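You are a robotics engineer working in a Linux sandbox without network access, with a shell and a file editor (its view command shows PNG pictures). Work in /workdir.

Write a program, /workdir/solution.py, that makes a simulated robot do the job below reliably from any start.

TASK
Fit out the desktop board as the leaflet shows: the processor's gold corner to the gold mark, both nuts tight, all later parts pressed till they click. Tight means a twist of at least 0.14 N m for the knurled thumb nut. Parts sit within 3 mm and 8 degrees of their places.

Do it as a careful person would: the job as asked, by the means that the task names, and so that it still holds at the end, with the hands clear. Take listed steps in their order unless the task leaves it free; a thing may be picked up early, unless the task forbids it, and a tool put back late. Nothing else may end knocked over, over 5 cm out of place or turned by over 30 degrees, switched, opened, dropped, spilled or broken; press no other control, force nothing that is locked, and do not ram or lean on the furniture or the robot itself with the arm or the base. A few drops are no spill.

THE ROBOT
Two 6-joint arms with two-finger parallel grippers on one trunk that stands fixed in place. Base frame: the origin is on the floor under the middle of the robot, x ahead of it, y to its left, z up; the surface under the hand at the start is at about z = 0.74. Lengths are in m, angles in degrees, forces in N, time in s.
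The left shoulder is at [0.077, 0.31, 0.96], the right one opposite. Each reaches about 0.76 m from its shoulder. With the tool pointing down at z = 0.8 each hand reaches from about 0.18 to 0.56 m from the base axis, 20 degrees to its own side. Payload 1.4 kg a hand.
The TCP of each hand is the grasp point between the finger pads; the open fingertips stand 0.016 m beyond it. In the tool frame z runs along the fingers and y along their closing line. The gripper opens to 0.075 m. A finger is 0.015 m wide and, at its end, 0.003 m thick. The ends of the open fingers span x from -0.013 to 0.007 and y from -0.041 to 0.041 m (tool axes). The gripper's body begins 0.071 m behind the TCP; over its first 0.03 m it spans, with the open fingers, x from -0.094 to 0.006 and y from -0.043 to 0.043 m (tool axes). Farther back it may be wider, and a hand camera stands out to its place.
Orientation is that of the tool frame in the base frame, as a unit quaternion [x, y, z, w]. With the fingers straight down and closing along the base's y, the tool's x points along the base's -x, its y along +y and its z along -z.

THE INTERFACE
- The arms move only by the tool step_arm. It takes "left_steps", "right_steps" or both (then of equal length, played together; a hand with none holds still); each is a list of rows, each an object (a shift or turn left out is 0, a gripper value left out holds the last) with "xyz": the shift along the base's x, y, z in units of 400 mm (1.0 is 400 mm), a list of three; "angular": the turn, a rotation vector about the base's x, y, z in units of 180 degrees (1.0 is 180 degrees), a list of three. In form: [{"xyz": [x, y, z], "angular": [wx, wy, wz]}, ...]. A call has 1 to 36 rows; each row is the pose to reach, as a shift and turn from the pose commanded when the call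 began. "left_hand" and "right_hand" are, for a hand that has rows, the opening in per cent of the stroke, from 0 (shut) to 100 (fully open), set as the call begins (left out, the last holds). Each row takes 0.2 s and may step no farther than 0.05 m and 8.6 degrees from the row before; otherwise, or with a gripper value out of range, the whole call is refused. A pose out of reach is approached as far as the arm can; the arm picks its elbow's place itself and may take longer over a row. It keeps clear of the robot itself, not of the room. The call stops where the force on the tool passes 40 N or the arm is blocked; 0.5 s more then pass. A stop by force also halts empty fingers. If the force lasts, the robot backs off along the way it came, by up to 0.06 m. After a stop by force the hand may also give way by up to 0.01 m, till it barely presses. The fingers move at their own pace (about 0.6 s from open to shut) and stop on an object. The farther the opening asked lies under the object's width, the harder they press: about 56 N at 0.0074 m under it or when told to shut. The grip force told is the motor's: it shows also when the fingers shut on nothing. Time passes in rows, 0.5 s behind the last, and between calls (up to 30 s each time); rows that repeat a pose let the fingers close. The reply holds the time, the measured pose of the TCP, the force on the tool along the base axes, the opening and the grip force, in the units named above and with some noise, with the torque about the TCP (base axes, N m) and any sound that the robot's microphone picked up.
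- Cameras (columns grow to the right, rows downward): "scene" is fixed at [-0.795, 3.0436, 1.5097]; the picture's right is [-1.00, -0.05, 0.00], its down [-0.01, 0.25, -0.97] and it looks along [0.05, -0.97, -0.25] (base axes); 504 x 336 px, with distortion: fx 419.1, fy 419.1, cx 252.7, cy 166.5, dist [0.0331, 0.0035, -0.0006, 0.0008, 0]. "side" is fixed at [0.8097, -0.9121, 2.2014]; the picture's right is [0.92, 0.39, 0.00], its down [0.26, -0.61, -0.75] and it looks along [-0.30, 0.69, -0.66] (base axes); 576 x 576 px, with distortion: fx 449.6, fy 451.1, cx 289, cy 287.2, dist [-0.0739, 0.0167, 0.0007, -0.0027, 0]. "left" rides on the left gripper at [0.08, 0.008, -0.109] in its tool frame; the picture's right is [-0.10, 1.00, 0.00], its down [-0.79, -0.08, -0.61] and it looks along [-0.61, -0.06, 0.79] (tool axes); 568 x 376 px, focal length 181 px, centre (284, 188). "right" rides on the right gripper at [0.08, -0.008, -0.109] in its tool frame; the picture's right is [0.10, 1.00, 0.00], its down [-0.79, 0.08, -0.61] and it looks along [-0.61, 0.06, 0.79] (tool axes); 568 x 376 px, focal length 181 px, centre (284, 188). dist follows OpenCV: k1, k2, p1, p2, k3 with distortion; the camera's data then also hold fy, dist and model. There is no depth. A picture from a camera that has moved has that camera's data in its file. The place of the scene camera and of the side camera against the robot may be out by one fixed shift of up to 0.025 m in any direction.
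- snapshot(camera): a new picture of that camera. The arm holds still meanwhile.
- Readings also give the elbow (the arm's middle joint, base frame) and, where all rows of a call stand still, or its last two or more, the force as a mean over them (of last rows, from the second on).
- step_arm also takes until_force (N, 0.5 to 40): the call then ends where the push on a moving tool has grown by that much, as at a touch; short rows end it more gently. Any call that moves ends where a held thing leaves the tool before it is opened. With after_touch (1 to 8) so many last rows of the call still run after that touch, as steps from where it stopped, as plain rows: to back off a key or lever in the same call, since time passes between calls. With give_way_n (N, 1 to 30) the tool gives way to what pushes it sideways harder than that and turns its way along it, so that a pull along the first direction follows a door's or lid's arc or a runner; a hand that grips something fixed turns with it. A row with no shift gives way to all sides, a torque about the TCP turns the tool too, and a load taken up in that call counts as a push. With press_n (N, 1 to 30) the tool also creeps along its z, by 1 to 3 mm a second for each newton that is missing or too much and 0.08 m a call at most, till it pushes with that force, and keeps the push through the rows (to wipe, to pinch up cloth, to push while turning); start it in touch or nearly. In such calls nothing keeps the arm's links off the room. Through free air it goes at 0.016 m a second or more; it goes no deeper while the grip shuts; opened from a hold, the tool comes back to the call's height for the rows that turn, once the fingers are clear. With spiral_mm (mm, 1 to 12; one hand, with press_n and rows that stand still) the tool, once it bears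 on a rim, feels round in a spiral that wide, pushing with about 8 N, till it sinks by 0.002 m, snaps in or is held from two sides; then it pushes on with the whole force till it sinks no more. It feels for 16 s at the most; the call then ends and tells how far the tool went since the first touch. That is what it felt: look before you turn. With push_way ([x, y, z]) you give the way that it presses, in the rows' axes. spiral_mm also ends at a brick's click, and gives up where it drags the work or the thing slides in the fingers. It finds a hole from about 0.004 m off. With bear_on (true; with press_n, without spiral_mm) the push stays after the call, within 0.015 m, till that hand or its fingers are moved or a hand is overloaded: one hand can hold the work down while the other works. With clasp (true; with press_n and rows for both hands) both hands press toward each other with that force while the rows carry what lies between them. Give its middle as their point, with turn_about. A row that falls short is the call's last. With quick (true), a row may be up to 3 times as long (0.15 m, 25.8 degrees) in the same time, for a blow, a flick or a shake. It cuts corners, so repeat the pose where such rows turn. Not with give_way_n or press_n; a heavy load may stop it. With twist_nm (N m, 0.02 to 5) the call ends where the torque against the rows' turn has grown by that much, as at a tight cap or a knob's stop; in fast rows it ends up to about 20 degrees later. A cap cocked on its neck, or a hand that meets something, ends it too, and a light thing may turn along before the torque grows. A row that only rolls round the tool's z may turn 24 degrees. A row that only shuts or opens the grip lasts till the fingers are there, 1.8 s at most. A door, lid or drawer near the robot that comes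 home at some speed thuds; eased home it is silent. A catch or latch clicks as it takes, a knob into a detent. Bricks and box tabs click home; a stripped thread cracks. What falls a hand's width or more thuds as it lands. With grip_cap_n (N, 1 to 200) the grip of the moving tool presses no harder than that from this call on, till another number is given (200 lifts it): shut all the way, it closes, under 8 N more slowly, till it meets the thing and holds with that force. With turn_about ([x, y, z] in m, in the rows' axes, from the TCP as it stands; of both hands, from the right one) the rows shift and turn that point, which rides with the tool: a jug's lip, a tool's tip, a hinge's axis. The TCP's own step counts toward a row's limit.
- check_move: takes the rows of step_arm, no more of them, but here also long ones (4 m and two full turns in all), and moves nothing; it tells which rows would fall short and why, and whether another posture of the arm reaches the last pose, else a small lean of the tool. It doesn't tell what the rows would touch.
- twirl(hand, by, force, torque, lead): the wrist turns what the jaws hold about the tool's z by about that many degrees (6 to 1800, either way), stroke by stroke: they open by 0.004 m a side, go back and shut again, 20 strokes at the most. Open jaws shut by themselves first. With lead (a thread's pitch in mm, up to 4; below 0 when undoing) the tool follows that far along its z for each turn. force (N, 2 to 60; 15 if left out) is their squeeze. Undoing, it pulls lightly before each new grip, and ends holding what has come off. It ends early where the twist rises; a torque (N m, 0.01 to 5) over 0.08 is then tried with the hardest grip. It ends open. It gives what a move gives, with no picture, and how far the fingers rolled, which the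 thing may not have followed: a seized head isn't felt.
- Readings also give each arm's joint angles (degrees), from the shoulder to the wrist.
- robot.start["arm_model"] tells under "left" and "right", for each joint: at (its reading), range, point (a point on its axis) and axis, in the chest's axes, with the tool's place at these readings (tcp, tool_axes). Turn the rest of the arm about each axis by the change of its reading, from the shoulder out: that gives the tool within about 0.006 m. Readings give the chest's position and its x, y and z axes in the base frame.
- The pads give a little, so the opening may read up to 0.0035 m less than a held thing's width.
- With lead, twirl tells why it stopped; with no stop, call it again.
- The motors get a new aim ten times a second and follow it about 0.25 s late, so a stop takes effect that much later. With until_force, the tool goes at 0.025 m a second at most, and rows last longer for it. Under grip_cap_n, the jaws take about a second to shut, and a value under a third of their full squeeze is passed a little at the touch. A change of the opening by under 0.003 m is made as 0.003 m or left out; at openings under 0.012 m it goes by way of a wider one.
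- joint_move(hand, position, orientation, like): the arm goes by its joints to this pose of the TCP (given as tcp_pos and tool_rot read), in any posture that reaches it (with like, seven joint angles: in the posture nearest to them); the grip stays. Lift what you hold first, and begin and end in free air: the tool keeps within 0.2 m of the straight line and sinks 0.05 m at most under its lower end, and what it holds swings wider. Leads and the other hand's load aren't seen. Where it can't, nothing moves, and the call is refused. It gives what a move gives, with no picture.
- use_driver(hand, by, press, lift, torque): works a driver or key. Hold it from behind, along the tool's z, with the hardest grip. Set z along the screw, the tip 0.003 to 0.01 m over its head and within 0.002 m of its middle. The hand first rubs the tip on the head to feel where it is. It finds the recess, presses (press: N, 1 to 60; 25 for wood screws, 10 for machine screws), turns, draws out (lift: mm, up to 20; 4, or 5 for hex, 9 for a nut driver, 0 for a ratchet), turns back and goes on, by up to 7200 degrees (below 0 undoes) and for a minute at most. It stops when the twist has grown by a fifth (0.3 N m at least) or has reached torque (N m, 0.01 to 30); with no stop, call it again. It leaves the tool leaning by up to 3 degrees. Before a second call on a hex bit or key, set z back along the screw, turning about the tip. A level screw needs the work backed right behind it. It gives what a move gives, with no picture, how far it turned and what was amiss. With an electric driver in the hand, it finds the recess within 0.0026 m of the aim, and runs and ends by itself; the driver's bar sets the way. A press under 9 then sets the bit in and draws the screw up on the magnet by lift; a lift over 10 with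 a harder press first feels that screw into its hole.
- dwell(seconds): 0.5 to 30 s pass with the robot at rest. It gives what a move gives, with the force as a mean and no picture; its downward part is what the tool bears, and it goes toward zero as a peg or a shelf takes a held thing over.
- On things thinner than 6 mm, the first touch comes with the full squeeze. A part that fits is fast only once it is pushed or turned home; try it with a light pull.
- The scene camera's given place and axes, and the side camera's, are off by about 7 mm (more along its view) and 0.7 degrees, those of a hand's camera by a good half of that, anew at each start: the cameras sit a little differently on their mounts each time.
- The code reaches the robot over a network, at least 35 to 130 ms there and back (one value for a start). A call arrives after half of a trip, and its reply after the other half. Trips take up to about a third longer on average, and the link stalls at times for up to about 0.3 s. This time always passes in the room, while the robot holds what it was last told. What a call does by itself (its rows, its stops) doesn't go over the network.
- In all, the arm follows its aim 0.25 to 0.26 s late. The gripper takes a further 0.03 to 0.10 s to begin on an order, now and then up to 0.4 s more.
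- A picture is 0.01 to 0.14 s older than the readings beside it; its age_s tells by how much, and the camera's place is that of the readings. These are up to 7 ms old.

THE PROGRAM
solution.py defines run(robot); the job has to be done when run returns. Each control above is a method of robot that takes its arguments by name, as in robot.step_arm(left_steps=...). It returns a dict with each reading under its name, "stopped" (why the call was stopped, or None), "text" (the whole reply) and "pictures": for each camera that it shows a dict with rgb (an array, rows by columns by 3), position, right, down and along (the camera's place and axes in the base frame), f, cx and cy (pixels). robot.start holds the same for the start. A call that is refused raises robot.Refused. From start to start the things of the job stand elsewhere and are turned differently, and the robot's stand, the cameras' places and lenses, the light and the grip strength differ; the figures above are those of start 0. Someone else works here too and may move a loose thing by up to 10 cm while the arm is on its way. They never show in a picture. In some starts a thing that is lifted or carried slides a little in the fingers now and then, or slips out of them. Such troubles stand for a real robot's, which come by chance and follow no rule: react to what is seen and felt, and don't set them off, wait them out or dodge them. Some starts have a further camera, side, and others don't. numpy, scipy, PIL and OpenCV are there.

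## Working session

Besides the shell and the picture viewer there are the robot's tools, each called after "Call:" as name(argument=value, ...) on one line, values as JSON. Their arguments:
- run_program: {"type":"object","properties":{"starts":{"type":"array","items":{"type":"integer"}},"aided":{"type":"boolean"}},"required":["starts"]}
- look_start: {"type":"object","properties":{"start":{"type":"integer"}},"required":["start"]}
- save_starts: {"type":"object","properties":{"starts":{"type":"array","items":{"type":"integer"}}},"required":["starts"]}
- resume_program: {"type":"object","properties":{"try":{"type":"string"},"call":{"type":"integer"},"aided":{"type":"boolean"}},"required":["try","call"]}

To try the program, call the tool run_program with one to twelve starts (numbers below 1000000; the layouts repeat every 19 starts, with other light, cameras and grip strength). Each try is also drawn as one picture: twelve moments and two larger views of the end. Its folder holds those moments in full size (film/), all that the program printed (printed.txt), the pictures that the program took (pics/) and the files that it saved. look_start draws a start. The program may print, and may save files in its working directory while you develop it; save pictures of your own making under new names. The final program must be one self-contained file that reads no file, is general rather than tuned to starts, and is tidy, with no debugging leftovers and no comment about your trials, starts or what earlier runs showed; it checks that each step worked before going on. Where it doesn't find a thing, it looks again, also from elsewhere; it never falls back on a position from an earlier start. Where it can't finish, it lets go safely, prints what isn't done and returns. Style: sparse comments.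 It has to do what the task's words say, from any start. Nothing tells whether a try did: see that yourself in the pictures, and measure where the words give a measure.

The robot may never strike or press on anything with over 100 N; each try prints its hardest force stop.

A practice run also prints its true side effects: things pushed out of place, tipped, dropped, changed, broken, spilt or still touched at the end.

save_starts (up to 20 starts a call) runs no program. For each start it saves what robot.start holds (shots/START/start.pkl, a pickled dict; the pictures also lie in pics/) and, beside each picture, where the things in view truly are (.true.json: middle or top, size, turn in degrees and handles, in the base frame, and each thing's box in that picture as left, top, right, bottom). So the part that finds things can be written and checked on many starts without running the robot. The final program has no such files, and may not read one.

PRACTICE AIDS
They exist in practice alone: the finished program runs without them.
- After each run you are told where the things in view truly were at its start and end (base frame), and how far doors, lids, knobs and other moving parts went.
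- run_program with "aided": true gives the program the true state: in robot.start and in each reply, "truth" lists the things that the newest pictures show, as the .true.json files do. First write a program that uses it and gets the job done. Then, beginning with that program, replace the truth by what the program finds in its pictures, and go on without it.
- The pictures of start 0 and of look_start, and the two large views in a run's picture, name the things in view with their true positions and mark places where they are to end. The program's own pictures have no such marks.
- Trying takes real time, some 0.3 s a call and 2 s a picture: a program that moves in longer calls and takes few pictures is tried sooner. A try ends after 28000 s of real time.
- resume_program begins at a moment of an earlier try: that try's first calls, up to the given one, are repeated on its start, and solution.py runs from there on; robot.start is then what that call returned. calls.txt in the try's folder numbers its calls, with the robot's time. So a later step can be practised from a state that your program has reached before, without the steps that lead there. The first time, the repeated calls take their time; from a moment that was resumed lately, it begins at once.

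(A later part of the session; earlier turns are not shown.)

```bash
cd /workdir && ls && wc -l src/*.py && cat x9.py && cat mk.sh && ls runs 2>/dev/null | tail -5
```

```text
__pycache__
b.sh
boards.pkl
caldata.pkl
data
dev
e1.py
e2.py
e3.py
e4.py
e5.py
final.py
kin8.pkl
look.py
mk.sh
n.sh
pics
poses8.pkl
pv.py
runs
sfm.py
sfm8.pkl
shots
show.py
solution.py
src
start0
t100.py
t101.py
t102.py
t103.py
t104.py
t105.py
t106.py
t107.py
t108.py
t109.py
t110.py
t111.py
t112.py
t113.py
t114.py
t115.py
t116.py
t117.py
t118.py
t119.py
t120.py
t121.py
t122.py
t123.py
t46.py
t50.py
t51.py
t52.py
t53.py
t54.py
t55.py
t56.py
t57.py
t58.py
t59.py
t60.py
t61.py
t62.py
t65.py
t66.py
t67.py
t68.py
t69.py
t70.py
t71.py
t72.py
t73.py
t74.py
t75.py
t76.py
t77.py
t78.py
t79.py
t80.py
t81.py
t82.py
t83.py
t84.py
t85.py
t86.py
t87.py
t88.py
t89.py
t90.py
t91.py
t92.py
t93.py
t94.py
t95.py
t96.py
t97.py
t98.py
t99.py
tab.py
tools
v
vw.py
x10.py
x11.py
x12.py
x13.py
x14.py
x15.py
x5.py
x6.py
x7.py
x8.py
x9.py
xlib.py
   161 src/a_geom.py
   131 src/b_render.py
   190 src/c_models.py
   162 src/d_track.py
   158 src/e_calib.py
   105 src/f_arm.py
    96 src/g_terrain.py
   210 src/h_find.py
   115 src/h_seek.py
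   101 src/i_kinds.py
   183 src/j_scene.py
   116 src/k_grasp.py
   225 src/l_plan.py
   256 src/m_hand.py
   318 src/n_look.py
   265 src/o_pick.py
   219 src/p_seat.py
   137 src/q_job.py
   125 src/z_dev.py
  3273 total
def run(robot):
    job=begin(robot)
    guard(job,lambda:(job.survey(),save(job,'after_survey'),whole(job)))
#!/bin/sh
cd /workdir; cat src/[a-z]_*.py "$@" > solution.py; python3 -m py_compile solution.py
042_start84
042_start85
043_start78
044_start78
045_start76
```

```bash
cd /workdir && cat src/q_job.py src/p_seat.py
```

```text
# ---------------------------------------------------------------- the job

class Job(Fitter):
    def fetch(self, part):
        """Picks a part up. Tells the hand that holds it."""
        for hand in self.hands.values():
            if hand.part is part:
                return hand
        if any(hand.part for hand in self.hands.values()):
            raise Stuck('a hand is not free')
        for _ in range(5):
            self.locate(part)
            hand = self.pick(part, self.planner(part))
            if hand:
                return hand
        part.decoys.append(part.middle)
        part.lose(part.middle)
        raise Stuck('the %s could not be picked up' % part.kind.name)

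    def arrange(self, part):
        """Fetches the part and passes it on till a hand can seat it. Tells that hand, the seat that it can reach, and the terrain."""
        hand, misses = self.fetch(part), 0
        planner = self.planner(part)
        for _ in range(7):
            self.in_hand(hand, [hand.look()], self.scene.around())
            cost, twin = self.seating(hand, planner.seats, planner.terrain)
            step = planner.best({hand.side: (hand.grasp, np.zeros(1), cost)})
            note('next', cost, step.cost, step.taker is not None, step.rest is not None)
            if step.side is None or misses > 2:
                break
            if step.rest is not None:
                self.set_down(hand, step.rest, planner.terrain)
                part.layings += 1
                hand = self.fetch(part)
                planner = self.planner(part)
            elif step.taker is None:
                return hand, part.seat @ part.kind.seatings[twin], planner.terrain
            elif self.hand_over(hand, step, planner.terrain):
                hand = hand.other
            else:
                planner.grasps.shun(step.taker.G[0])
                planner, misses = self.planner(part), misses + 1
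        raise Stuck('there is no way to get the %s to its place' % part.kind.name)

    def insert(self, part):
        """Brings a part into its seat and lets go of it."""
        part.layings = 0
        for offsets in np.split(SEARCH, 3):
            hand, seat, terrain = self.arrange(part)
            if self.seat(hand, seat, terrain, offsets):
                if not part.fast and self.sits(part, hand.look()):
                    part.fast = not part.kind.clicks and not part.kind.stop
                return
        self.grasps(part.kind).shun(hand.grasp.G[0])
        raise Stuck('the %s does not go into its place' % part.kind.name)

    def waits(self, part):
        """Whether a nut is run down and has to wait for the other one, so that the cooler stays level."""
        fellows = [p for p in self.scene.parts if p.kind is part.kind and p.state != 'seated']
        return part.state == 'seated' and part.turns > LOOSE_TURNS and bool(fellows)

    def fasten(self, part):
        if part.kind.stop:
            alone = any(p.kind is part.kind and p.state != 'seated' for p in self.scene.parts)
            return self.screw(part, LOOSE_TURNS if alone else MOST_TURNS)
        for _ in range(2):
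            hand = self.press_home(part)
            if part.fast or not self.sits(part, hand.look()):
                return
        part.state = 'astray'

    def free_hands(self):
        for hand in list(self.hands.values()) * 2:
            try:
                if hand.part is not None:
                    self.lay_down(hand)
            except Slipped:
                self.mislay(hand)
            except Exception as trouble:
                note('STUCK', trouble if isinstance(trouble, Stuck) else traceback.format_exc()[-700:])
                print('The %s hand cannot let go: %s' % (hand.side, trouble))

    def mislay(self, hand):
        """Gives up a part that has left the fingers."""
        part, place = hand.part, apply(hand.load, hand.part.model.middle)
        note('SLIP', part.kind.name, hand.load)
        hand.part = None
        part.lose(np.r_[place[:2], TABLE_Z + 0.01])
        hand.glide(shifted(hand.tool, 0.02 * Z))

    def fit_part(self, part):
        """Some tries to bring a part into its seat and make it fast."""
        for _ in range(3):
            if part.fast or self.waits(part):
                return
            try:
                if part.state != 'seated':
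                    self.insert(part)
                if part.state == 'seated' and not part.fast:
                    self.fasten(part)
            except Slipped as slip:
                self.mislay(slip.hand)
            except Exception as trouble:
                note('STUCK', trouble if isinstance(trouble, Stuck) else traceback.format_exc()[-700:])
                print('Trouble with the %s: %s' % (part.kind.name, trouble))
                self.free_hands()

    def work(self):
        self.survey()
        for step in self.steps:
            parts = [part for part in self.scene.parts if part.kind in step]
            for part in parts * 3:
                self.fit_part(part)
            if not all(part.fast for part in parts):
                raise Stuck('a step of the leaflet could not be finished')

    def withdraw(self):
        """Lets go of everything and takes the hands out of the way."""
        for hand in self.hands.values():
            try:
                self.free_hands()
                hand.park(self.scene.terrain() if self.scene else Terrain([], 0.83))
            except Exception as trouble:
                print('The %s hand stays where it is: %s' % (hand.side, trouble))


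def run(robot):
    job = Job(robot)
    try:
        job.work()
    except Exception as trouble:
        print('Stopped:', trouble)
    job.withdraw()
    undone = [part.kind.name for part in job.scene.parts if not part.fast] if job.scene else ['everything']
    print('Not done: ' + ', '.join(undone) if undone else 'The board is fitted out.')


# ---------------------------------------------------------------- seating

SEARCH = MM * np.array([(0, 0, 0)] * 2 + [(r * np.cos(a), r * np.sin(a), 0) for r, a in zip(
    0.6 * np.sqrt(np.arange(2, 24)), np.arange(22) * 137.5 * DEG)])
TIP = np.array([-0.75, 0, 15.5]) * MM
NUT_OPENING, PITCH, STROKE_STEP, LOOSE_TURNS, MOST_TURNS = 0.032, 0.0008, 6.9 * DEG, 5.9, 12


class Fitter(Handler):
    """Sets parts into their seats, presses them home and turns the nuts."""

    def line_up(self, hand, entry, terrain, board):
        """Brings the part just over its entry, so that the shoulder alone will lower it in. Tells the board's pose if it could."""
        def miss():
            point = apply(board, entry[:3, 3])
            swing, gap = jacobian(hand.side, hand.q, point)[:3, 1], hand.load[:3, 3] - point
            turn = difference(hand.load, board @ entry)[3:]
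            askew = max(abs(turn[2]) * hand.part.kind.foot - 0.0006, 0) + 0.012 * max(norm(turn[:2]) - 2 * DEG, 0)
            note('line up', (gap - swing * gap[2] / swing[2])[:2], gap[2], askew)
            return norm(gap - swing * gap[2] / swing[2]) + max(-gap[2], 0) + max(gap[2] - 0.008, 0) + askew

        for tries in range(10):
            goal = board @ entry @ inv(hand.grasp.G[0])
            if self.cal.reach(hand.side, goal)[1] < -DEG:
                return None
            q = self.cal.readings(hand.side, goal)
            q[1] += 0.004 / jacobian(hand.side, q, apply(board, entry[:3, 3]))[2, 1]
            hand.run_in(self.cal.tool(hand.side, q), terrain)
            if miss() < 0.0011 + 0.0001 * tries:
                board = self.sight_seat(hand)[0]
                if miss() < 0.0007 + 0.0001 * tries:
                    break
        return board if miss() < 0.005 else None

    def seating(self, hand, seats, terrain):
        """The cost of bringing the held part home in its present grasp, if need be but for a last press, and the best seat."""
        for short in (0, 0.002):
            cost, twin = rate_seats(self.cal, hand.side, hand.grasp, shifted(seats, short * Z), terrain)
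            if np.isfinite(cost[0]):
                break
        return cost + 1500 * short, twin[0]

    def present(self, hand, entry, terrain):
        """Holds the part over its entry, where both cameras make it out. Tells the board's pose."""
        self.go(hand, shifted(self.scene.board @ entry, 0.02 * Z) @ inv(hand.grasp.G[0]), terrain)
        places, scores = [], []
        for tries in range(4):
            if tries < 3:
                self.watch(hand, shifted(hand.tool, -0.018 * Z), terrain, places)
            else:
                hand.other.travel(places[np.argmax(scores)], terrain)
            board, fit = self.sight_seat(hand, True)
            places.append(hand.other.tool)
            scores.append(fit.look + fit.share / 2)
            if not self.watching or scores[-1] > 0.72 - 0.05 * tries or tries == 2 and np.argmax(scores) == 2:
                break
        if scores[-1] < 0.5:
            raise Stuck('the %s cannot be made out in the fingers' % hand.part.kind.name)
        return board

    def gone_in(self, hand, seat, depth, terrain, felt=None):
        """Looks whether the held part is inside its seat, or over it with the fingers resting on something."""
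        kind, seen = hand.part.kind, self.sight_seat(hand)[0]
        miss, shift = difference(hand.load, seen @ seat), self.scene.board @ inv(seen)
        height, aside = miss[2] if felt is None else (felt + 2 * miss[2]) / 3, norm(miss[:2])
        room = terrain.clearance(shift @ hand.tool, opened(FINGER_BALLS, hand.opening))
        note('peck' if felt is not None else 'no click', felt, miss, room, err(hand.part, shift @ hand.load))
        if room < 0.0012 and aside < 0.0012 and height < depth + (0.004 if kind.broad else -0.001):
            return True
        if felt is None:
            hand.part.presses += 1
            return height < depth + min(0.0006 * hand.part.presses - 0.0026, 0.0005) and aside < 0.0025
        return height < max((depth + kind.stop) / 2 + 0.0005, 0.0036 * kind.clicks) and aside < (0.0025 + kind.clicks * (0.0017 + 0.003 * kind.broad))

    def seat(self, hand, seat, terrain, offsets):
        """Tries to set the held part into a seat, which is given in the board's frame. Tells whether it went in and was let go."""
        part, kind = hand.part, hand.part.kind
        level = seat[2, 3] < part.seat[2, 3] + 1e-6
        depth = kind.entry if level else JUST_INSIDE
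        entry, stop, first = shifted(seat, depth * Z), shifted(seat, kind.stop * Z), hand.grasp.G[0].copy()
        board = self.present(hand, entry, terrain)
        for offset in offsets:
            distance, angle = kind.apart(hand.grasp.G[0], first)
            if angle > 10 * DEG or (distance > 0.003 or angle > 4 * DEG) and np.isinf(self.seating(hand, (board @ seat)[None], terrain)[0]):
                break
            board = self.line_up(hand, shifted(entry, offset), terrain, board)
            if board is None:
                break
            point, clicks = apply(board, seat[:3, 3]), hand.clicks
            touch = hand.sink(hand.load[2, 3] - point[2] - depth + 0.001, point)
            home = self.cal.readings(hand.side, shifted(self.cal.tool(hand.side, touch), (kind.stop + 0.001 - depth) * Z))
            hand.push(5, point, touch)
            hand.push(10, point, home)
            inside = hand.clicks > clicks or self.gone_in(hand, seat, depth, terrain, hand.load[2, 3] - point[2] + 0.0023)
            if inside and kind.clicks and level:
                hand.press((17, 24, 31), point, home, clicks)
            hand.relax(point)
            if inside and kind.clicks and level and hand.clicks == clicks:
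                inside = self.gone_in(hand, seat, depth, terrain)
            if inside:
                self.release(hand, self.scene.board @ (stop if level else part.seat), terrain, 'seated')
                part.fast, part.turns = hand.clicks > clicks, 0
                return True
            hand.glide(shifted(hand.tool, (point[2] + depth + 0.01 - hand.load[2, 3]) * Z))
        hand.glide(shifted(hand.tool, 0.02 * Z))
        return False

    def sits(self, part, view):
        """Looks whether a part that was let go sits in its seat, or so that a press can bring it home."""
        scene, kind, views = self.scene, part.kind, [view]
        high, askew = (kind.entry, 8 * DEG) if kind.clicks else (min(kind.entry / 2, 0.003), 3.5 * DEG)
        while True:
            view, hand = views[-1], self.hands[views[-1].side]
            self.board_in(hand, view)
            board = hand.board
            shift = board @ inv(scene.board)
            T, around = shift @ part.T, [(model, shift @ T) for model, T in scene.around([part])]
            doubts, both = [lying_doubt(part, T, *doubt) for doubt in ((0.7, 1.5, 2, 2), (4, 3, 8, 8))], [view] + self.side_views(hand, board)
            fit = seek(kind, T, *doubts, both, lambda v: v.hand + around)
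            miss = fit.T[:3, 3] - T[:3, 3]
            for view in both: note('sits', '%.2f/%.2f/%.1f' % (fit.look, fit.share, fit.seen) + '!' * fit.surprise, difference(fit.T, T), err(part, inv(shift) @ fit.T), view=view, show=[(part.model, fit.T)])
            if fit.sure and norm(miss[:2]) < (0.005 if kind.broad and kind.clicks else 0.002) and miss[2] < high and kind.apart(fit.T, T)[1] < askew:
                return True
            more = self.close_up(part, views) if len(views) < 3 else []
            if not more:
                break
            views += more
        part.T, part.state = inv(shift) @ fit.T if fit.sure else part.T, 'astray'
        return False

    def press_home(self, part):
        """Presses on a part with the shut fingers till it clicks. Tells the hand that did."""
        terrain, found = self.scene.terrain(), []
        top = part.T[:3, 3].copy()
        top[2] = terrain.height(top, 2)
        yaw, tilt, roll = [g.ravel() * DEG for g in np.meshgrid(np.arange(-30, 31, 15), np.arange(-20, 56, 5), np.arange(-90, 91, 30))]
        for hand in self.hands.values():
            R = pointing(np.arctan2(*(top - shoulder(hand.side))[1::-1]) + yaw, tilt, roll)
            T = pose(R, top - R @ TIP + np.outer(abs(R[:, 2, :2]) @ (0.00625, 0.0027), Z))
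            room = np.minimum(*[self.cal.reach(hand.side, shifted(T, rise * Z))[1] for rise in (0, 0.02)])
            free = terrain.clearance(shifted(T, 0.005 * Z), hand_balls(0)[12:])
            cost = np.where((room > DEG) & (free > 0.003), 2 * lack(room, 12 * DEG) + 2 * lack(free, 0.008), np.inf)
            cost += abs(tilt) + 0.3 * abs(roll) + abs(yaw * tilt) + 2 * norm(top - shoulder(hand.side))
            found.append((cost.min(), hand, T[cost.argmin()]))
        cost, hand, T = min(found, key=lambda f: f[0])
        if not np.isfinite(cost):
            raise Stuck('the %s is out of reach for a press' % part.kind.name)
        self.go(hand, shifted(T, 0.02 * Z), terrain, 0)
        self.look(hand)
        T, clicks = hand.board @ inv(self.scene.board) @ T, hand.clicks
        for tries in range(4):
            hand.run_in(shifted(T, 0.004 * Z), terrain)
            if norm(hand.tool[:2, 3] - T[:2, 3]) < 0.0015:
                break
        point = apply(T, TIP)
        home = hand.sink(hand.tool[2, 3] - T[2, 3], point)
        hand.push(8, point, home)
        hand.press((17, 25, 32, 38, 44), point, home, clicks)
        hand.relax(point)
        hand.glide(shifted(hand.tool, 0.02 * Z))
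        part.fast = hand.clicks > clicks
        note('pressed', hand.side, T, part.fast)
        return hand

    def strokes(self, part, home):
        """The hand that can turn a nut the farthest at one go, and its poses in the nut's frame from first to last."""
        terrain, found = self.scene.terrain([part]), []
        for hand, depth, tilt in itertools.product(self.hands.values(), (0.012, 0.009, 0.006), np.arange(-20, 51, 5) * DEG):
            radial = np.arctan2(*(home[:3, 3] - shoulder(hand.side))[1::-1])
            R = pointing(radial + np.arange(22, -23, -1) * STROKE_STEP, tilt)
            T = pose(R, home[:3, 3] + (part.model.high[2] - depth) * Z - R @ ANCHOR)
            room = np.minimum(*[self.cal.reach(hand.side, shifted(T, rise * Z))[1] for rise in (0, 0.03)])
            free = terrain.clearance(T, hand_balls(NUT_OPENING))
            ease = np.minimum(room / (20 * DEG), free / 0.008)
            for count in (7, 11, 15, 19):
                least = np.lib.stride_tricks.sliding_window_view(ease, count).min(1)
                if least.max() > 0.2:
                    worth = np.log(count) - 2 * lack(least.max(), 1) + 60 * depth - 0.4 * abs(tilt)
                    found.append((worth, hand, inv(home) @ T[least.argmax():][:count]))
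        if not found:
            raise Stuck('the nut is out of reach')
        return max(found, key=lambda f: f[0])[1:]

    def screw(self, part, most):
        """Turns a nut stroke by stroke, till it has made so many turns or is tight."""
        home = self.scene.board @ part.seat
        hand, stroke = self.strokes(part, home)
        terrain, stops = self.scene.terrain(), 0
        height = lambda: max(part.kind.stop - PITCH * part.turns, 0)
        note('strokes', hand.side, len(stroke), home @ stroke[0])
        self.go(hand, shifted(home @ stroke[0], (height() + 0.03) * Z), terrain, NUT_OPENING)
        self.look(hand)
        place = pose(home[:3, :3], apply(hand.board, part.seat[:3, 3]))
        hand.run_in(shifted(place @ stroke[0], height() * Z), terrain, -Z, 0.02)
        while True:
            path = [self.cal.readings(hand.side, T) for T in shifted(place @ stroke, height() * Z)]
            gap = hand.tool[:3, 3] - self.cal.tool(hand.side, path[0])[:3, 3]
            if not hand.shut() or hand.opening < 0.012:
                part.state = 'astray'
                break
            start = hand.tool
            aims = [aim + hand.bearing(-3 * Z, place[:3, 3], q) - hand.aim_for(q) for aim, q in zip(hand.ahead(path), path[1:])]
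            reply = hand.drive(aims, twist_nm=0.2 + 0.08 * stops)
            turned = -difference(hand.tool, start)[5]
            part.turns += turned / (2 * np.pi)
            note('stroke', gap, hand.opening, turned / DEG, reply[hand.side + '_ft_torque'][2] * 100, part.turns)
            stops = stops + 1 if 'torque' in (reply['stopped'] or '') else 0
            part.fast = stops >= (2 if part.turns > LOOSE_TURNS - 0.3 else 4)
            if part.fast or part.turns > most:
                break
            back = path[:max(int(turned / STROKE_STEP), 1)][::-1]
            hand.drive([hand.aim_for(hand.q)] * 3 + hand.ahead([hand.q] + back), opening=NUT_OPENING)
        hand.drive([hand.aim_for(hand.q)] * 3, opening=NUT_OPENING)
        hand.glide(shifted(hand.tool, 0.035 * Z))
        part.T = shifted(home, height() * Z)
        if part.turns > MOST_TURNS:
            part.state = 'astray'
```

```bash
cd /workdir && cat src/m_hand.py src/f_arm.py src/z_dev.py
```

```text
# ---------------------------------------------------------------- moving a hand

SHUT = 0.00005


class Stuck(Exception):
    """A step can't be finished."""


class Slipped(Exception):
    """A part has left the fingers."""

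    def __init__(self, hand):
        super().__init__()
        self.hand = hand


class Hand(Arm):
    """An arm with its gripper, camera and load, in true terms."""

    RUN = DEG * np.array([1.2, 2.5, 2.2, 2.2, 2, 2])
    SIGNS = np.array(list(itertools.product((1, -1), repeat=6)))
    ROOM = 0.018

    def __init__(self, robot, side, cal):
        super().__init__(robot, side)
        self.cal, self.part, self.grasp, self.board = cal, None, None, None
        self.droop, self.runs, self.cast = np.zeros(6), 0, np.ones(3)
        self.parking = ik(side, pose(pointing(35 * SIDE[side] * DEG), (0.27, 0.45 * SIDE[side], 0.98)))[0]

    @property
    def tool(self):
        return self.cal.tool(self.side, self.q, self.lag)

    def tools(self, path):
        """Roughly the tool's poses along a path of readings."""
        error = self.cal.error(self.side, path[len(path) // 2])
        return shifted(fk(self.side, path + error), self.cal.base(self.side))

    @property
    def load(self):
        """The pose of the held part."""
        return self.tool @ self.grasp.G[0]

    def balls(self, opening=None):
        balls = hand_balls(self.opening if opening is None else opening)
        if self.part is None:
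            return balls
        return np.vstack([balls, np.pad(apply(self.grasp.G[0], self.part.kind.hull), ((0, 0), (0, 1)))])

    def room(self, path, terrain, opening=None, berth=0.015):
        """The distance from things and, less a berth, from the other arm, along a path of readings."""
        if len(path) > 500:
            return np.concatenate([self.room(half, terrain, opening, berth) for half in np.array_split(path, 2)])
        tools, balls, other = self.tools(path), self.balls(opening), self.other
        links = np.pad(link_balls(self.side, path), ((0, 0), (0, 0), (0, 1)), constant_values=LINK_RADIUS)
        own = np.concatenate([np.dstack([apply(tools, balls[::3, :3]), np.tile(balls[::3, 3], (len(path), 1))]), links], 1)
        gaps = np.minimum(np.minimum(*hand_distance(apply(inv(other.tool), own[..., :3]), other.opening)),
                          norm(own[..., None, :3] - link_balls(other.side, other.q)).min(-1) - LINK_RADIUS)
        if other.part is not None:
            gaps = np.minimum(gaps, norm(own[..., None, :3] - apply(other.tool, other.balls()[-60::3, :3])).min(-1))
        mast = norm(own[..., :2]) - own[..., 3] - 0.09
        return np.min([terrain.headroom(tools, balls), (gaps - own[..., 3]).min(1) - berth, mast.min(1)], 0)

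    def play(self, path, opening=None, **options):
        reply = super().play(path, opening, **options)
        if self.part is not None and opening is None and (self.opening < SHUT or 'left the' in (reply['stopped'] or '')):
            raise Slipped(self)
        return reply

    def follow(self, aims, pace=1.0, **options):
        path = [self.aim]
        for aim in np.clip(aims, LOW - 1.5 * DEG, HIGH + 1.5 * DEG):
            path += self.ramp(path[-1], aim, pace)
        if abs(path[-1] - path[-2]).max() > 4 * DEG:
            path[-1:] = path[-2] + np.outer((0.6, 0.9, 1), path[-1] - path[-2])
        return self.play(path[1:], **options)

    def drive(self, aims, **options):
        """Goes through some aims. The other hand makes way if it is idle and the robot finds it too near."""
        reply, other = self.follow(aims, **options), self.other
        if 'other arm' in reply['text'] and self.part is not None and other.part is None:
            away = (shoulder(other.side) - other.tool[:3, 3]) * (1, 1, 0)
            other.follow(other.ahead(other.line(other.tool, shifted(other.tool, 0.03 * away / norm(away) + 0.02 * Z), 0.012)))
            reply = self.follow(aims[-1:], **options)
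        return reply

    def ahead(self, path):
        """The aims that lead the joints along a path against their friction."""
        sag, band = friction(self.side, path[0])
        pull, aims = np.clip((self.aim - self.q - self.droop - sag) / band, -1, 1), []
        for before, q in zip(path, path[1:]):
            pull = np.where(abs(q - before) < 0.02 * DEG, pull, np.sign(q - before))
            aims.append(self.aim_for(q, pull))
        return aims

    def aim_for(self, q, pull=0):
        sag, band = friction(self.side, q)
        return q + self.droop + sag + pull * band

    def line(self, start, end, step):
        """Readings along the straight way between two poses."""
        change = difference(end, start)
        shares = np.linspace(0, 1, 2 + int(max(norm(change[:3]) / step, norm(change[3:]) / (5 * DEG))))
        poses = np.array([moved(start, change * share) for share in shares])
        path = self.cal.reach(self.side, poses)[0]
        fixes = [self.cal.readings(self.side, poses[k]) - path[k] for k in (0, -1)]
        return path + fixes[0] + np.outer(shares, fixes[1] - fixes[0])

    def glide(self, T, step=0.008, **options):
        path = self.line(self.tool, T, step)
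        path[0] = self.q
        return self.drive(self.ahead(path), **options)

    def way_up(self, q, terrain, opening):
        """Readings from q upward to where the hand is well clear of everything."""
        start = self.tools(q[None])[0]
        for lean in (0, 0.5, 1.5):
            inward = (shoulder(self.side) - start[:3, 3]) * (1, 1, 0)
            path, reach = self.cal.reach(self.side, shifted(start, np.outer(np.arange(12) * 0.015, Z + lean * inward)))
            path += q - path[0]
            clear = terrain.headroom(self.tools(path), self.balls(opening)) > self.ROOM + 0.002
            if clear.any() and (reach[1:clear.argmax() + 1] > 0).all():
                return path[:clear.argmax() + 1]
        return path[:3]

    def route(self, start, goal, terrain, opening, detour):
        """Readings from start to goal that keep clear, by way of others if need be."""
        def free(a, b):
            path = np.linspace(a, b, 3 + int(abs(b - a) @ (0.55, 0.55, 0.4, 0.25, 0.25, 0.15) / 0.02))
            return self.room(path, terrain, opening).min() > needed

        needed = min(self.ROOM, self.room(np.array([start, goal]), terrain, opening).min() - 0.002)
        if not detour and free(start, goal):
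            return [start, goal]
        chance = np.random.default_rng(detour)
        rise = DEG * np.array([0, -22, 8, 0, 0, 0])
        for size in np.linspace(0.2, 3, 70):
            shake = chance.normal(size=(2, 6)) * DEG * (8, 5, 8, 10, 10, 15) * size
            ends = [start + (goal - start) * share for share in np.sort(chance.uniform(-0.1, 1.1, 2))]
            vias = np.clip(ends + rise * min(size, 1.3) + shake, np.maximum(LOW, -115 * DEG) + 8 * DEG, HIGH - 8 * DEG)
            if self.room(vias, terrain, opening).min() > needed and free(start, vias[0]) and free(vias[1], goal) and free(*vias):
                return [start, *vias, goal]
        raise Stuck('the %s arm finds no free way' % self.side)

    def travel(self, goal, terrain, opening=None):
        """Goes to a pose, or to joint readings, over everything on the way. Where the robot balks, it tries a slow detour."""
        goal = goal if goal.ndim == 1 else self.cal.readings(self.side, goal)
        self.board = None
        for detour in range(3):
            widest, self.droop, self.runs = max(self.opening, opening or 0), np.zeros(6), 0
            up, down = self.way_up(self.q, terrain, self.opening), self.way_up(goal, terrain, widest)[::-1]
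            across = self.route(up[-1], down[0], terrain, widest, detour)
            aims = self.ahead([*up, *across[1:], *down[1:]])
            if opening is not None and len(up) > 1:
                self.drive(aims[:len(up) - 1], rest=0)
                aims = aims[len(up) - 1:]
            reply = self.drive(aims, opening=opening, rest=4, pace=1 / (1 + detour))
            if self.adrift:
                self.stay()
            if not reply['stopped'] or 'out of reach' in reply['text'] and abs(self.q - goal).max() < 7 * DEG:
                return
            if 'out of reach' not in reply['text'] and detour:
                break
        raise Stuck('the %s arm met something on its way' % self.side)

    def park(self, terrain):
        if abs(self.q - self.parking).max() > 8 * DEG:
            self.travel(self.parking, terrain)

    def run_in(self, T, terrain, way=-Z, length=0.0):
        """Comes to a pose along a way. Each joint takes a run at it, since short moves stick."""
        if self.adrift:
            self.stay()
            self.droop, self.runs = np.zeros(6), 0
        path = self.line(shifted(T, -way * length), T, 0.004)
        moving = abs(path[-1] - path[0]) > 1 * DEG
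        path[:, ~moving] = path[-1, ~moving]
        trend = self.cal.readings(self.side, T) - self.cal.readings(self.side, shifted(T, -way * max(length, 0.01)))
        signs = self.SIGNS[((self.SIGNS * trend > 0) | ~(moving | (np.arange(6) == 1) & (way[2] < -0.9))).all(1)]
        runs = signs * np.maximum(self.RUN - abs(path[-1] - path[0]), 0.3 * self.RUN)
        tools = self.tools((path[0] - runs[:, None] * np.array([0.3, 0.6, 1])[:, None]).reshape(-1, 6))
        room = terrain.clearance(tools, self.balls()).reshape(len(runs), 3)
        back = tools[2::3, :3, 3] - T[:3, 3]
        cost = norm(np.cross(back, way)) + 0.5 * back @ way - 4 * np.minimum(room - (0.002, 0.004, 0.006), 0).sum(1)
        best = np.argmin(cost + (path[0, 2] - runs[:, 2] < LOW[2]))
        path += self.cal.readings(self.side, T, signs[best]) - path[-1]
        start = path[0] - runs[best]
        path = [*np.linspace(start, path[0], 5)[1:], *path[1:][:100 * bool(length)]]
        self.drive(self.ahead([self.q, start - runs[best] * 0.2]) * 2 + [self.aim_for(q, signs[best]) for q in path], rest=3)
        note('run', self.side, path[-1], self.q, signs[best], self.aim, self.part and self.part.kind.name)
        self.runs, self.adrift = self.runs + 1, self.adrift or abs(self.droop).max() > 1.9 * DEG
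        self.droop = np.clip(self.droop + np.clip(path[-1] - self.q, -1.5 * DEG, 1.5 * DEG) / min(self.runs + 1, 4), -2 * DEG, 2 * DEG)

    def bearing(self, force, point, q):
        """The aim with which the arm, at the readings q, bears on a point with a force."""
        return self.aim_for(q) + jacobian(self.side, q, point)[:3].T @ force / STIFFNESS

    def push(self, force, point, q):
        """Bears down lightly."""
        self.drive(np.linspace(self.aim, self.bearing(-force * Z, point, q), 4)[1:])

    def press(self, forces, point, q, clicks):
        """Presses harder and harder till there has been a click, each time briefly, as the joints may not lag for long."""
        for force in forces:
            if self.clicks == clicks:
                hard, light = np.clip([self.bearing(-f * Z, point, q) for f in (force, 8)], LOW - 1.5 * DEG, HIGH + 1.5 * DEG)
                reply = self.play(self.ramp(self.aim, hard, 2.8) + [hard] * 2 + self.ramp(hard, light, 2.8), rest=1, quick=True)
                note('push', force, self.peak, self.clicks - clicks)
                if reply['stopped']:
                    self.push(8, point, q)

    def relax(self, point):
        """Takes the force off but for a light touch."""
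        self.drive(np.linspace(self.aim, self.bearing(-3 * Z, point, self.q), 4)[1:])

    def sink(self, height, point):
        """Lowers a point with the shoulder alone, which leaves the other joints as they are."""
        shoulder_only = np.eye(6)[1]
        goal = self.q - shoulder_only * height / jacobian(self.side, self.q, point)[2, 1]
        self.drive([self.aim_for(q, shoulder_only) for q in np.linspace(self.q, goal, 4)[1:]])
        return goal

    def grip(self, opening, **options):
        self.play([self.aim], opening=opening, **options)

    def shut(self):
        """Closes the fingers. Tells whether they press on something."""
        for _ in range(3):
            self.grip(0)
            if self.reply[self.side + '_finger_force'] > 15:
                return self.opening > SHUT
        return False

    def look(self):
        view, other = self.picture(), self.other
        view.other = other.tool, other.opening, link_balls(other.side, other.q)
        self.frame(view)
        return view

    def frame(self, view):
        """Places a picture's camera by the present calibration, and masks what it shows of the arms."""
        view.doubt = self.cal.predict(view)
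        if view.board is not None:
            view.camera = self.cal.board @ inv(view.board)
            view.tool = view.camera @ inv(self.cal.mount(self.side))
        tool, opening, links = view.other
        view.hand = [(fingers(view.opening), view.tool), (fingers(opening), tool)]
        corners = 0.04 * np.array(list(itertools.product((-1, 1), repeat=3)))
        bodies = bodies_of([(palm(opening), tool), (CAMERA_CASE, tool)]) + [centre + corners for centre in links]
        bodies = [body for body in bodies if apply(inv(view.camera), body)[:, 2].min() > 0]
        view.blocked = outline_mask(view.camera, bodies + bodies_of([(palm(view.opening), view.tool)]), 3)
        balance(view, self.cast, self.cal.board)
        self.cast = view.gain

# ---------------------------------------------------------------- driving the arms

FRICTION = DEG * np.array([[0.38, 0.485, 0.28, 0.75, 0.64, 0.66], [0, 0.091, 0.131, 0.29, 0, 0]])
SAG = -DEG * np.array([0, 0.016, 0.041, 0.15, 1, 0])
STIFFNESS = np.array([66, 66, 66, 30, 9, 9.])


def friction(side, q):
    """The middle and the half width of the band of aims that leave the joints at rest."""
    load = weight_torque(side, q)
    return SAG * load, FRICTION[0] + FRICTION[1] * abs(load)


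def read_pose(reply, side):
    return pose(Rotation.from_quat(reply[side + '_tool_rot']).as_matrix(), reply[side + '_tcp_pos'])


def nominal_mount(side):
    s = SIDE[side]
    axes = [[-0.0976 * s, -0.78687, -0.60936], [0.99523, -0.0769 * s, -0.0601 * s], [0.00043 * s, -0.61231, 0.79062]]
    return pose(Rotation.from_matrix(axes).as_matrix(), (0.08, 0.008 * s, -0.109))


def read_angles(reply, side):
    """The joint readings, sharpened by the finer reading of the tool's position."""
    a, s = np.array(reply[side + '_joint angles']) * DEG, SIDE[side]
    q = np.array([-s * a[0], a[1], a[3] - np.pi / 2, a[4], s * (a[5] - np.pi / 2), -s * a[6]])
    J = jacobian(side, q)[:3]
    return q + J.T @ np.linalg.solve(J @ J.T + 0.01 * np.eye(3), reply[side + '_tcp_pos'] - told_pose(side, q)[:3, 3])


class Arm:
    """One arm in the terms of its own readings: what it was told, and where it has got to."""

    BACKLASH = 0.15 * DEG

    def __init__(self, robot, side):
        self.robot, self.side = robot, side
        self.q = self.aim = read_angles(robot.start, side)
        self.lag, self.clicks, self.other, self.adrift = np.zeros(6), 0, None, False
        self.read(robot.start)

    def take(self, reply, path=()):
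        """Takes a reply. A click counts one up, and a pop, with which a part comes out again, one down."""
        for sounds in re.findall('heard:(.*)', reply['text']):
            self.clicks += len(re.findall('click|snap', sounds)) - sounds.count('pop')
        self.read(reply, path)
        self.other.read(reply)

    def read(self, reply, path=()):
        """Takes the readings. Which way each gear last turned is reckoned from the aims on the way."""
        q, last = read_angles(reply, self.side), self.q
        sag, band = friction(self.side, q)
        for aim in list(path) + [None]:
            now = q if aim is None else np.clip(last, aim - sag - band, aim - sag + band)
            if aim is None and len(path):
                now = np.where(abs(now - last) < 0.7 * DEG, np.where((now - last) * self.lag < 0, last, now), now)
            self.lag, last = np.clip(self.lag + (now - last) / self.BACKLASH, -1, 1), now
        self.q, self.reply = q, reply
        self.opening, self.force = reply[self.side + '_grip_width'], np.array(reply[self.side + '_ft_force'])

    def ramp(self, start, goal, pace=1.0):
        """Joint angles from start to goal in steps that one row allows."""
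        ends = fk(self.side, np.linspace(start, goal, 9))
        length = norm(np.diff(ends[:, :3, 3], axis=0)).max() / 0.042
        angle = norm(rotvec(ends[1:, :3, :3] @ ends[:-1, :3, :3].transpose(0, 2, 1))).max() / (7.5 * DEG)
        rows = max(1, int(np.ceil(8 * max(length, angle, abs(goal - start).max() / (8 * 9 * DEG)) / pace)))
        return list(np.linspace(start, goal, rows + 1)[1:])

    def play(self, path, opening=None, rest=2, **options):
        """Follows aims, and rests at the last so that the slow wrist arrives."""
        path = list(path) + [path[-1]] * rest
        for first in range(0, len(path), 36):
            part = np.array(path[first:first + 36])
            base = told_pose(self.side, self.aim)
            steps = [difference(T, base) for T in told_pose(self.side, part)]
            call = {self.side + '_steps': [{'xyz': list(s[:3] / 0.4), 'angular': list(s[3:] / np.pi)} for s in steps]}
            if opening is not None:
                call[self.side + '_hand'] = float(np.clip(opening / 0.075 * 100, 0, 100))
            reply = self.robot.step_arm(**call, **options)
            self.take(reply, part)
            self.aim, self.peak = part[-1], self.force
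            if 'out of reach' in reply['text']:
                reply['stopped'] = reply['stopped'] or 'out of reach'
            if reply['stopped']:
                self.other.stay()
                self.stay()
                break
        return reply

    def stay(self):
        """Makes the present pose the commanded one, which is unknown after a stop of either arm."""
        position, orientation, like = [self.reply[self.side + key] for key in ('_tcp_pos', '_tool_rot', '_joint angles')]
        self.aim, self.adrift = self.q, False
        try:
            self.take(self.robot.joint_move(hand=self.side, position=position, orientation=orientation, like=like))
        except self.robot.Refused:
            note('REFUSED stay')
            self.adrift = True

    def picture(self):
        shot = self.robot.snapshot(camera=self.side)['pictures'][self.side]
        return View(self.side, shot['rgb'], self.q, self.lag, self.opening)


import pickle, time, os, traceback, resource
np.set_printoptions(precision=2, suppress=True, linewidth=170)
class Budget(BaseException): pass
BEGAN = time.time(); LIMIT = []; LOG = []; NOW = [0, 0]; SHOTS = []
class Spy:
    def __init__(s, robot, n=0): s._r, s.start, s.Refused, s.n = robot, robot.start, robot.Refused, n
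    def __getattr__(s, name):
        def call(**kw):
            s.n += 1
            if LIMIT and s.n > LIMIT[0]: LIMIT.clear(); s.n -= 1; raise Budget()
            r = getattr(s._r, name)(**kw)
            if name == 'snapshot': TRUTH[:] = (lambda t: t['things'] if isinstance(t, dict) else t)(r.get('truth') or [])
            NOW[:] = s.n, r.get('t', NOW[1])
            t = ' | '.join(x for x in extra(r).split(' | ') if 'allow a turn' not in x and 'so far' not in x).replace('; the commanded pose is now the measured one','') if name != 'snapshot' else ''
            if t: note('!!', t[:300])
            LOG.append((s.n, name, {k: v for k, v in kw.items() if 'steps' not in k}, {k: v for k, v in r.items() if k != 'pictures'}))
            return r
        return call
    def __reduce__(s): return (int, (s.n,))
def extra(r):
    return ' | '.join(l for l in r['text'].split('\n') if not re.match(r'(t:|chest|(left|right)[_ ](tcp_pos|tool_rot|ft_|grip_w|finger_f|joint|elbow|mean))', l))
def plain(o): return {k: v for k, v in o.__dict__.items()}
import sys,types
def _register():
    m=sys.modules['sol']=types.ModuleType('sol');m.__dict__.update(globals())
    for c in list(globals().values()):
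        if isinstance(c,type) and c.__module__==__name__: c.__module__='sol'
        if isinstance(c,types.FunctionType) and c.__module__==__name__: c.__module__='sol'
def dump(o,name): _register();pickle.dump(o,open(name,'wb'))
class _Load(pickle.Unpickler):
    def find_class(s,m,n): return globals()[n] if m in('sol','__main__') and n in globals() else super().find_class(m,n)
def undump(name): _register();return _Load(open(name,'rb')).load()
def mmdeg(d): return np.r_[d[:3]*1e3,d[3:]/DEG]

def fmt(a):
    if isinstance(a,list) and a and isinstance(a[0],float): return ' '.join('%.1f'%x for x in a)+';'
    if isinstance(a,(list,tuple)): return '('+' '.join(fmt(x) for x in a)+')'
    if isinstance(a,np.ndarray):
        if a.shape==(4,4): return 'at%s z%s y%s'%((a[:3,3]*1e3).round().astype(int),a[:3,2].round(2),a[:3,1].round(2))
        if a.shape==(6,) and a.dtype.kind=='i': return ''.join('+' if x>0 else '-' for x in a)
        if a.shape==(6,): return str(mmdeg(a).round(1))
        return str((a*1e3).round(1))+'mm' if a.dtype.kind=='f' and abs(a).max()<.09 else str(a.round(2))
    if isinstance(a,(float,np.floating)): return '%.1fmm'%(a*1e3) if 0<abs(a)<.09 else '%.2f'%a if abs(a)<20 else '%.0f'%a
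    return str(a)
RUNS=[];TRUTH=[]
NAMES={'processor':'processor','socket frame':'frame','cooler':'finned','thumb nut':'nut','fan':'cooler fan','memory stick':'memory','start button':'start','security module':'secur'}
def err(part,T):
    th=TRUTH
    if not th: return ''
    m=apply(T,part.model.middle);th=[t for t in th if NAMES.get(part.kind.name,part.kind.name) in t['name']]
    if not th: return 'E?'
    t=min(th,key=lambda t:norm(m-t['centre']))
    return 'E(%.0f %.0f %.0f t%.0f/%.0f)'%(*(m-t['centre'])*1e3,np.arccos(np.clip(T[2,2],-1,1))/DEG,t['tilt'])
def note(*a,view=None,show=()):
    if a[0]=='run': return RUNS.append(a[1:]+(NOW[0],))
    open('notes.txt','a').write('%d %.0fs '%tuple(NOW)+' '.join(fmt(x) for x in a)+'\n')
    if view is not None: SHOTS.append((NOW[0],a[0],dict(plain(view),hand=None,backdrop=None,strange=None,blocked=None,pixels=cv2.imencode('.jpg',view.pixels,[1,94,cv2.IMWRITE_JPEG_SAMPLING_FACTOR,cv2.IMWRITE_JPEG_SAMPLING_FACTOR_444])[1]),[([k.name for k in JOB[0].kinds if k.model is m],T) for m,T in show]))
JOB=[]
def save(job,name='state',logs=True):
    lib=job.library;job.library={};sc=job.scene
    if sc:
        for v in sc.views: v.backdrop=v.strange=None
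        keep=sc.views,sc.floor;sc.floor=None
        if name!='after_survey': sc.views=[]
    dump(job,name+'.pkl');job.library=lib
    if sc: sc.views,sc.floor=keep
    if SHOTS or LOG: dump((SHOTS,LOG,RUNS),'log_%05d.pkl'%NOW[0]);SHOTS.clear();LOG.clear();RUNS.clear()
    note('saved',name,'cpu %.0f'%time.process_time(),'rss %d'%(resource.getrusage(0).ru_maxrss>>10))
def logs(run,a=0,b=99999):
    import glob
    out=[[],[],[]];first=0
    for f in sorted(glob.glob(glob.glob('/workdir/runs/%s*'%run)[0]+'/log_*.pkl')):
        last=int(f[-9:-4])
        if last>=a and first<=b:
            for o,x in zip(out,undump(f)): o+=x
        first=last
    return out
def resume(robot,path):
    KINDS=leaflet();job=undump(path);spy=Spy(robot,job.hands['left'].robot);JOB[:]=[job]
    for h in job.hands.values(): h.robot=spy
    for k in job.kinds:
        new=[n for st in KINDS for n in st if n.name==k.name][0];k.__dict__.update(new.__dict__)
    for p in job.scene.parts: p.model=p.kind.model;p.__dict__.setdefault('presses',0);p.__dict__.setdefault('layings',0)
    job.scene.floor=Terrain([(BOARD,job.scene.board)]+job.scene.pads)
    for h in job.hands.values(): h.__dict__.setdefault('adrift',False);h.__dict__.setdefault('board',None)
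    return job
def begin(robot):
    job=Job(Spy(robot));JOB[:]=[job];return job
def shot(view,name): cv2.imwrite(name+'.png',view.pixels[::-1,::-1,::-1])

def guard(job,f):
    import traceback
    try: f()
    except Exception as e: note('EXC',traceback.format_exc()[-500:] if not isinstance(e,Stuck) else repr(e));print('EXC',repr(e)[:200],NOW)
    save(job)
def nth(job,name,k):
    kind=[q for q in job.kinds if q.name==name][0];return [p for p in job.scene.parts if p.kind is kind][k]

def whole(job,names=None,skip=(),budget=210,minutes=85):
    res=[]
    for step in job.steps:
        parts=[p for p in job.scene.parts if p.kind in step]
        for part in parts+parts[:1]*bool(step[0].stop):
            kind=part.kind;k=[p for p in parts if p.kind is kind].index(part)
            if names and not any(kind.name.startswith(n) for n in names) and part.state!='seated':
                job.scene.walls.append((kind.model,job.scene.board@part.seat));continue
            if part.fast or kind.name in skip or time.time()>BEGAN+minutes*60: continue
            note('=====',kind.name,k);t=NOW[0];LIMIT[:]=[t+budget+(160 if kind.stop else 0)]
            try: job.fit_part(part)
            except (Exception,Budget) as e: note('EXC',traceback.format_exc()[-600:] if not isinstance(e,(Stuck,Budget)) else repr(e))
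            LIMIT.clear();ok=part.fast or job.waits(part);res.append('%s:%d'%(kind.name[:4] if ok else kind.name[:4].upper(),NOW[0]-t))
            if not ok:
                note('FAILED',kind.name)
                for h in job.hands.values():
                    if h.part is not None:
                        try: h.glide(shifted(h.tool,.02*Z));job.lay_down(h)
                        except Exception as e:
                            note('DROPPED',repr(e))
                            if h.part is not None: h.part.lose(None);h.part=None
                            h.grip(.075)
                if kind.name=='cooler': skip=skip+('thumb nut','fan')
                if kind.name=='thumb nut': skip=skip+('thumb nut',)
            save(job,'after_'+kind.name.replace(' ','_')+str(k or ''),False)
    job.withdraw();note('RESULT',' '.join(res));print(' '.join(res));save(job)
```

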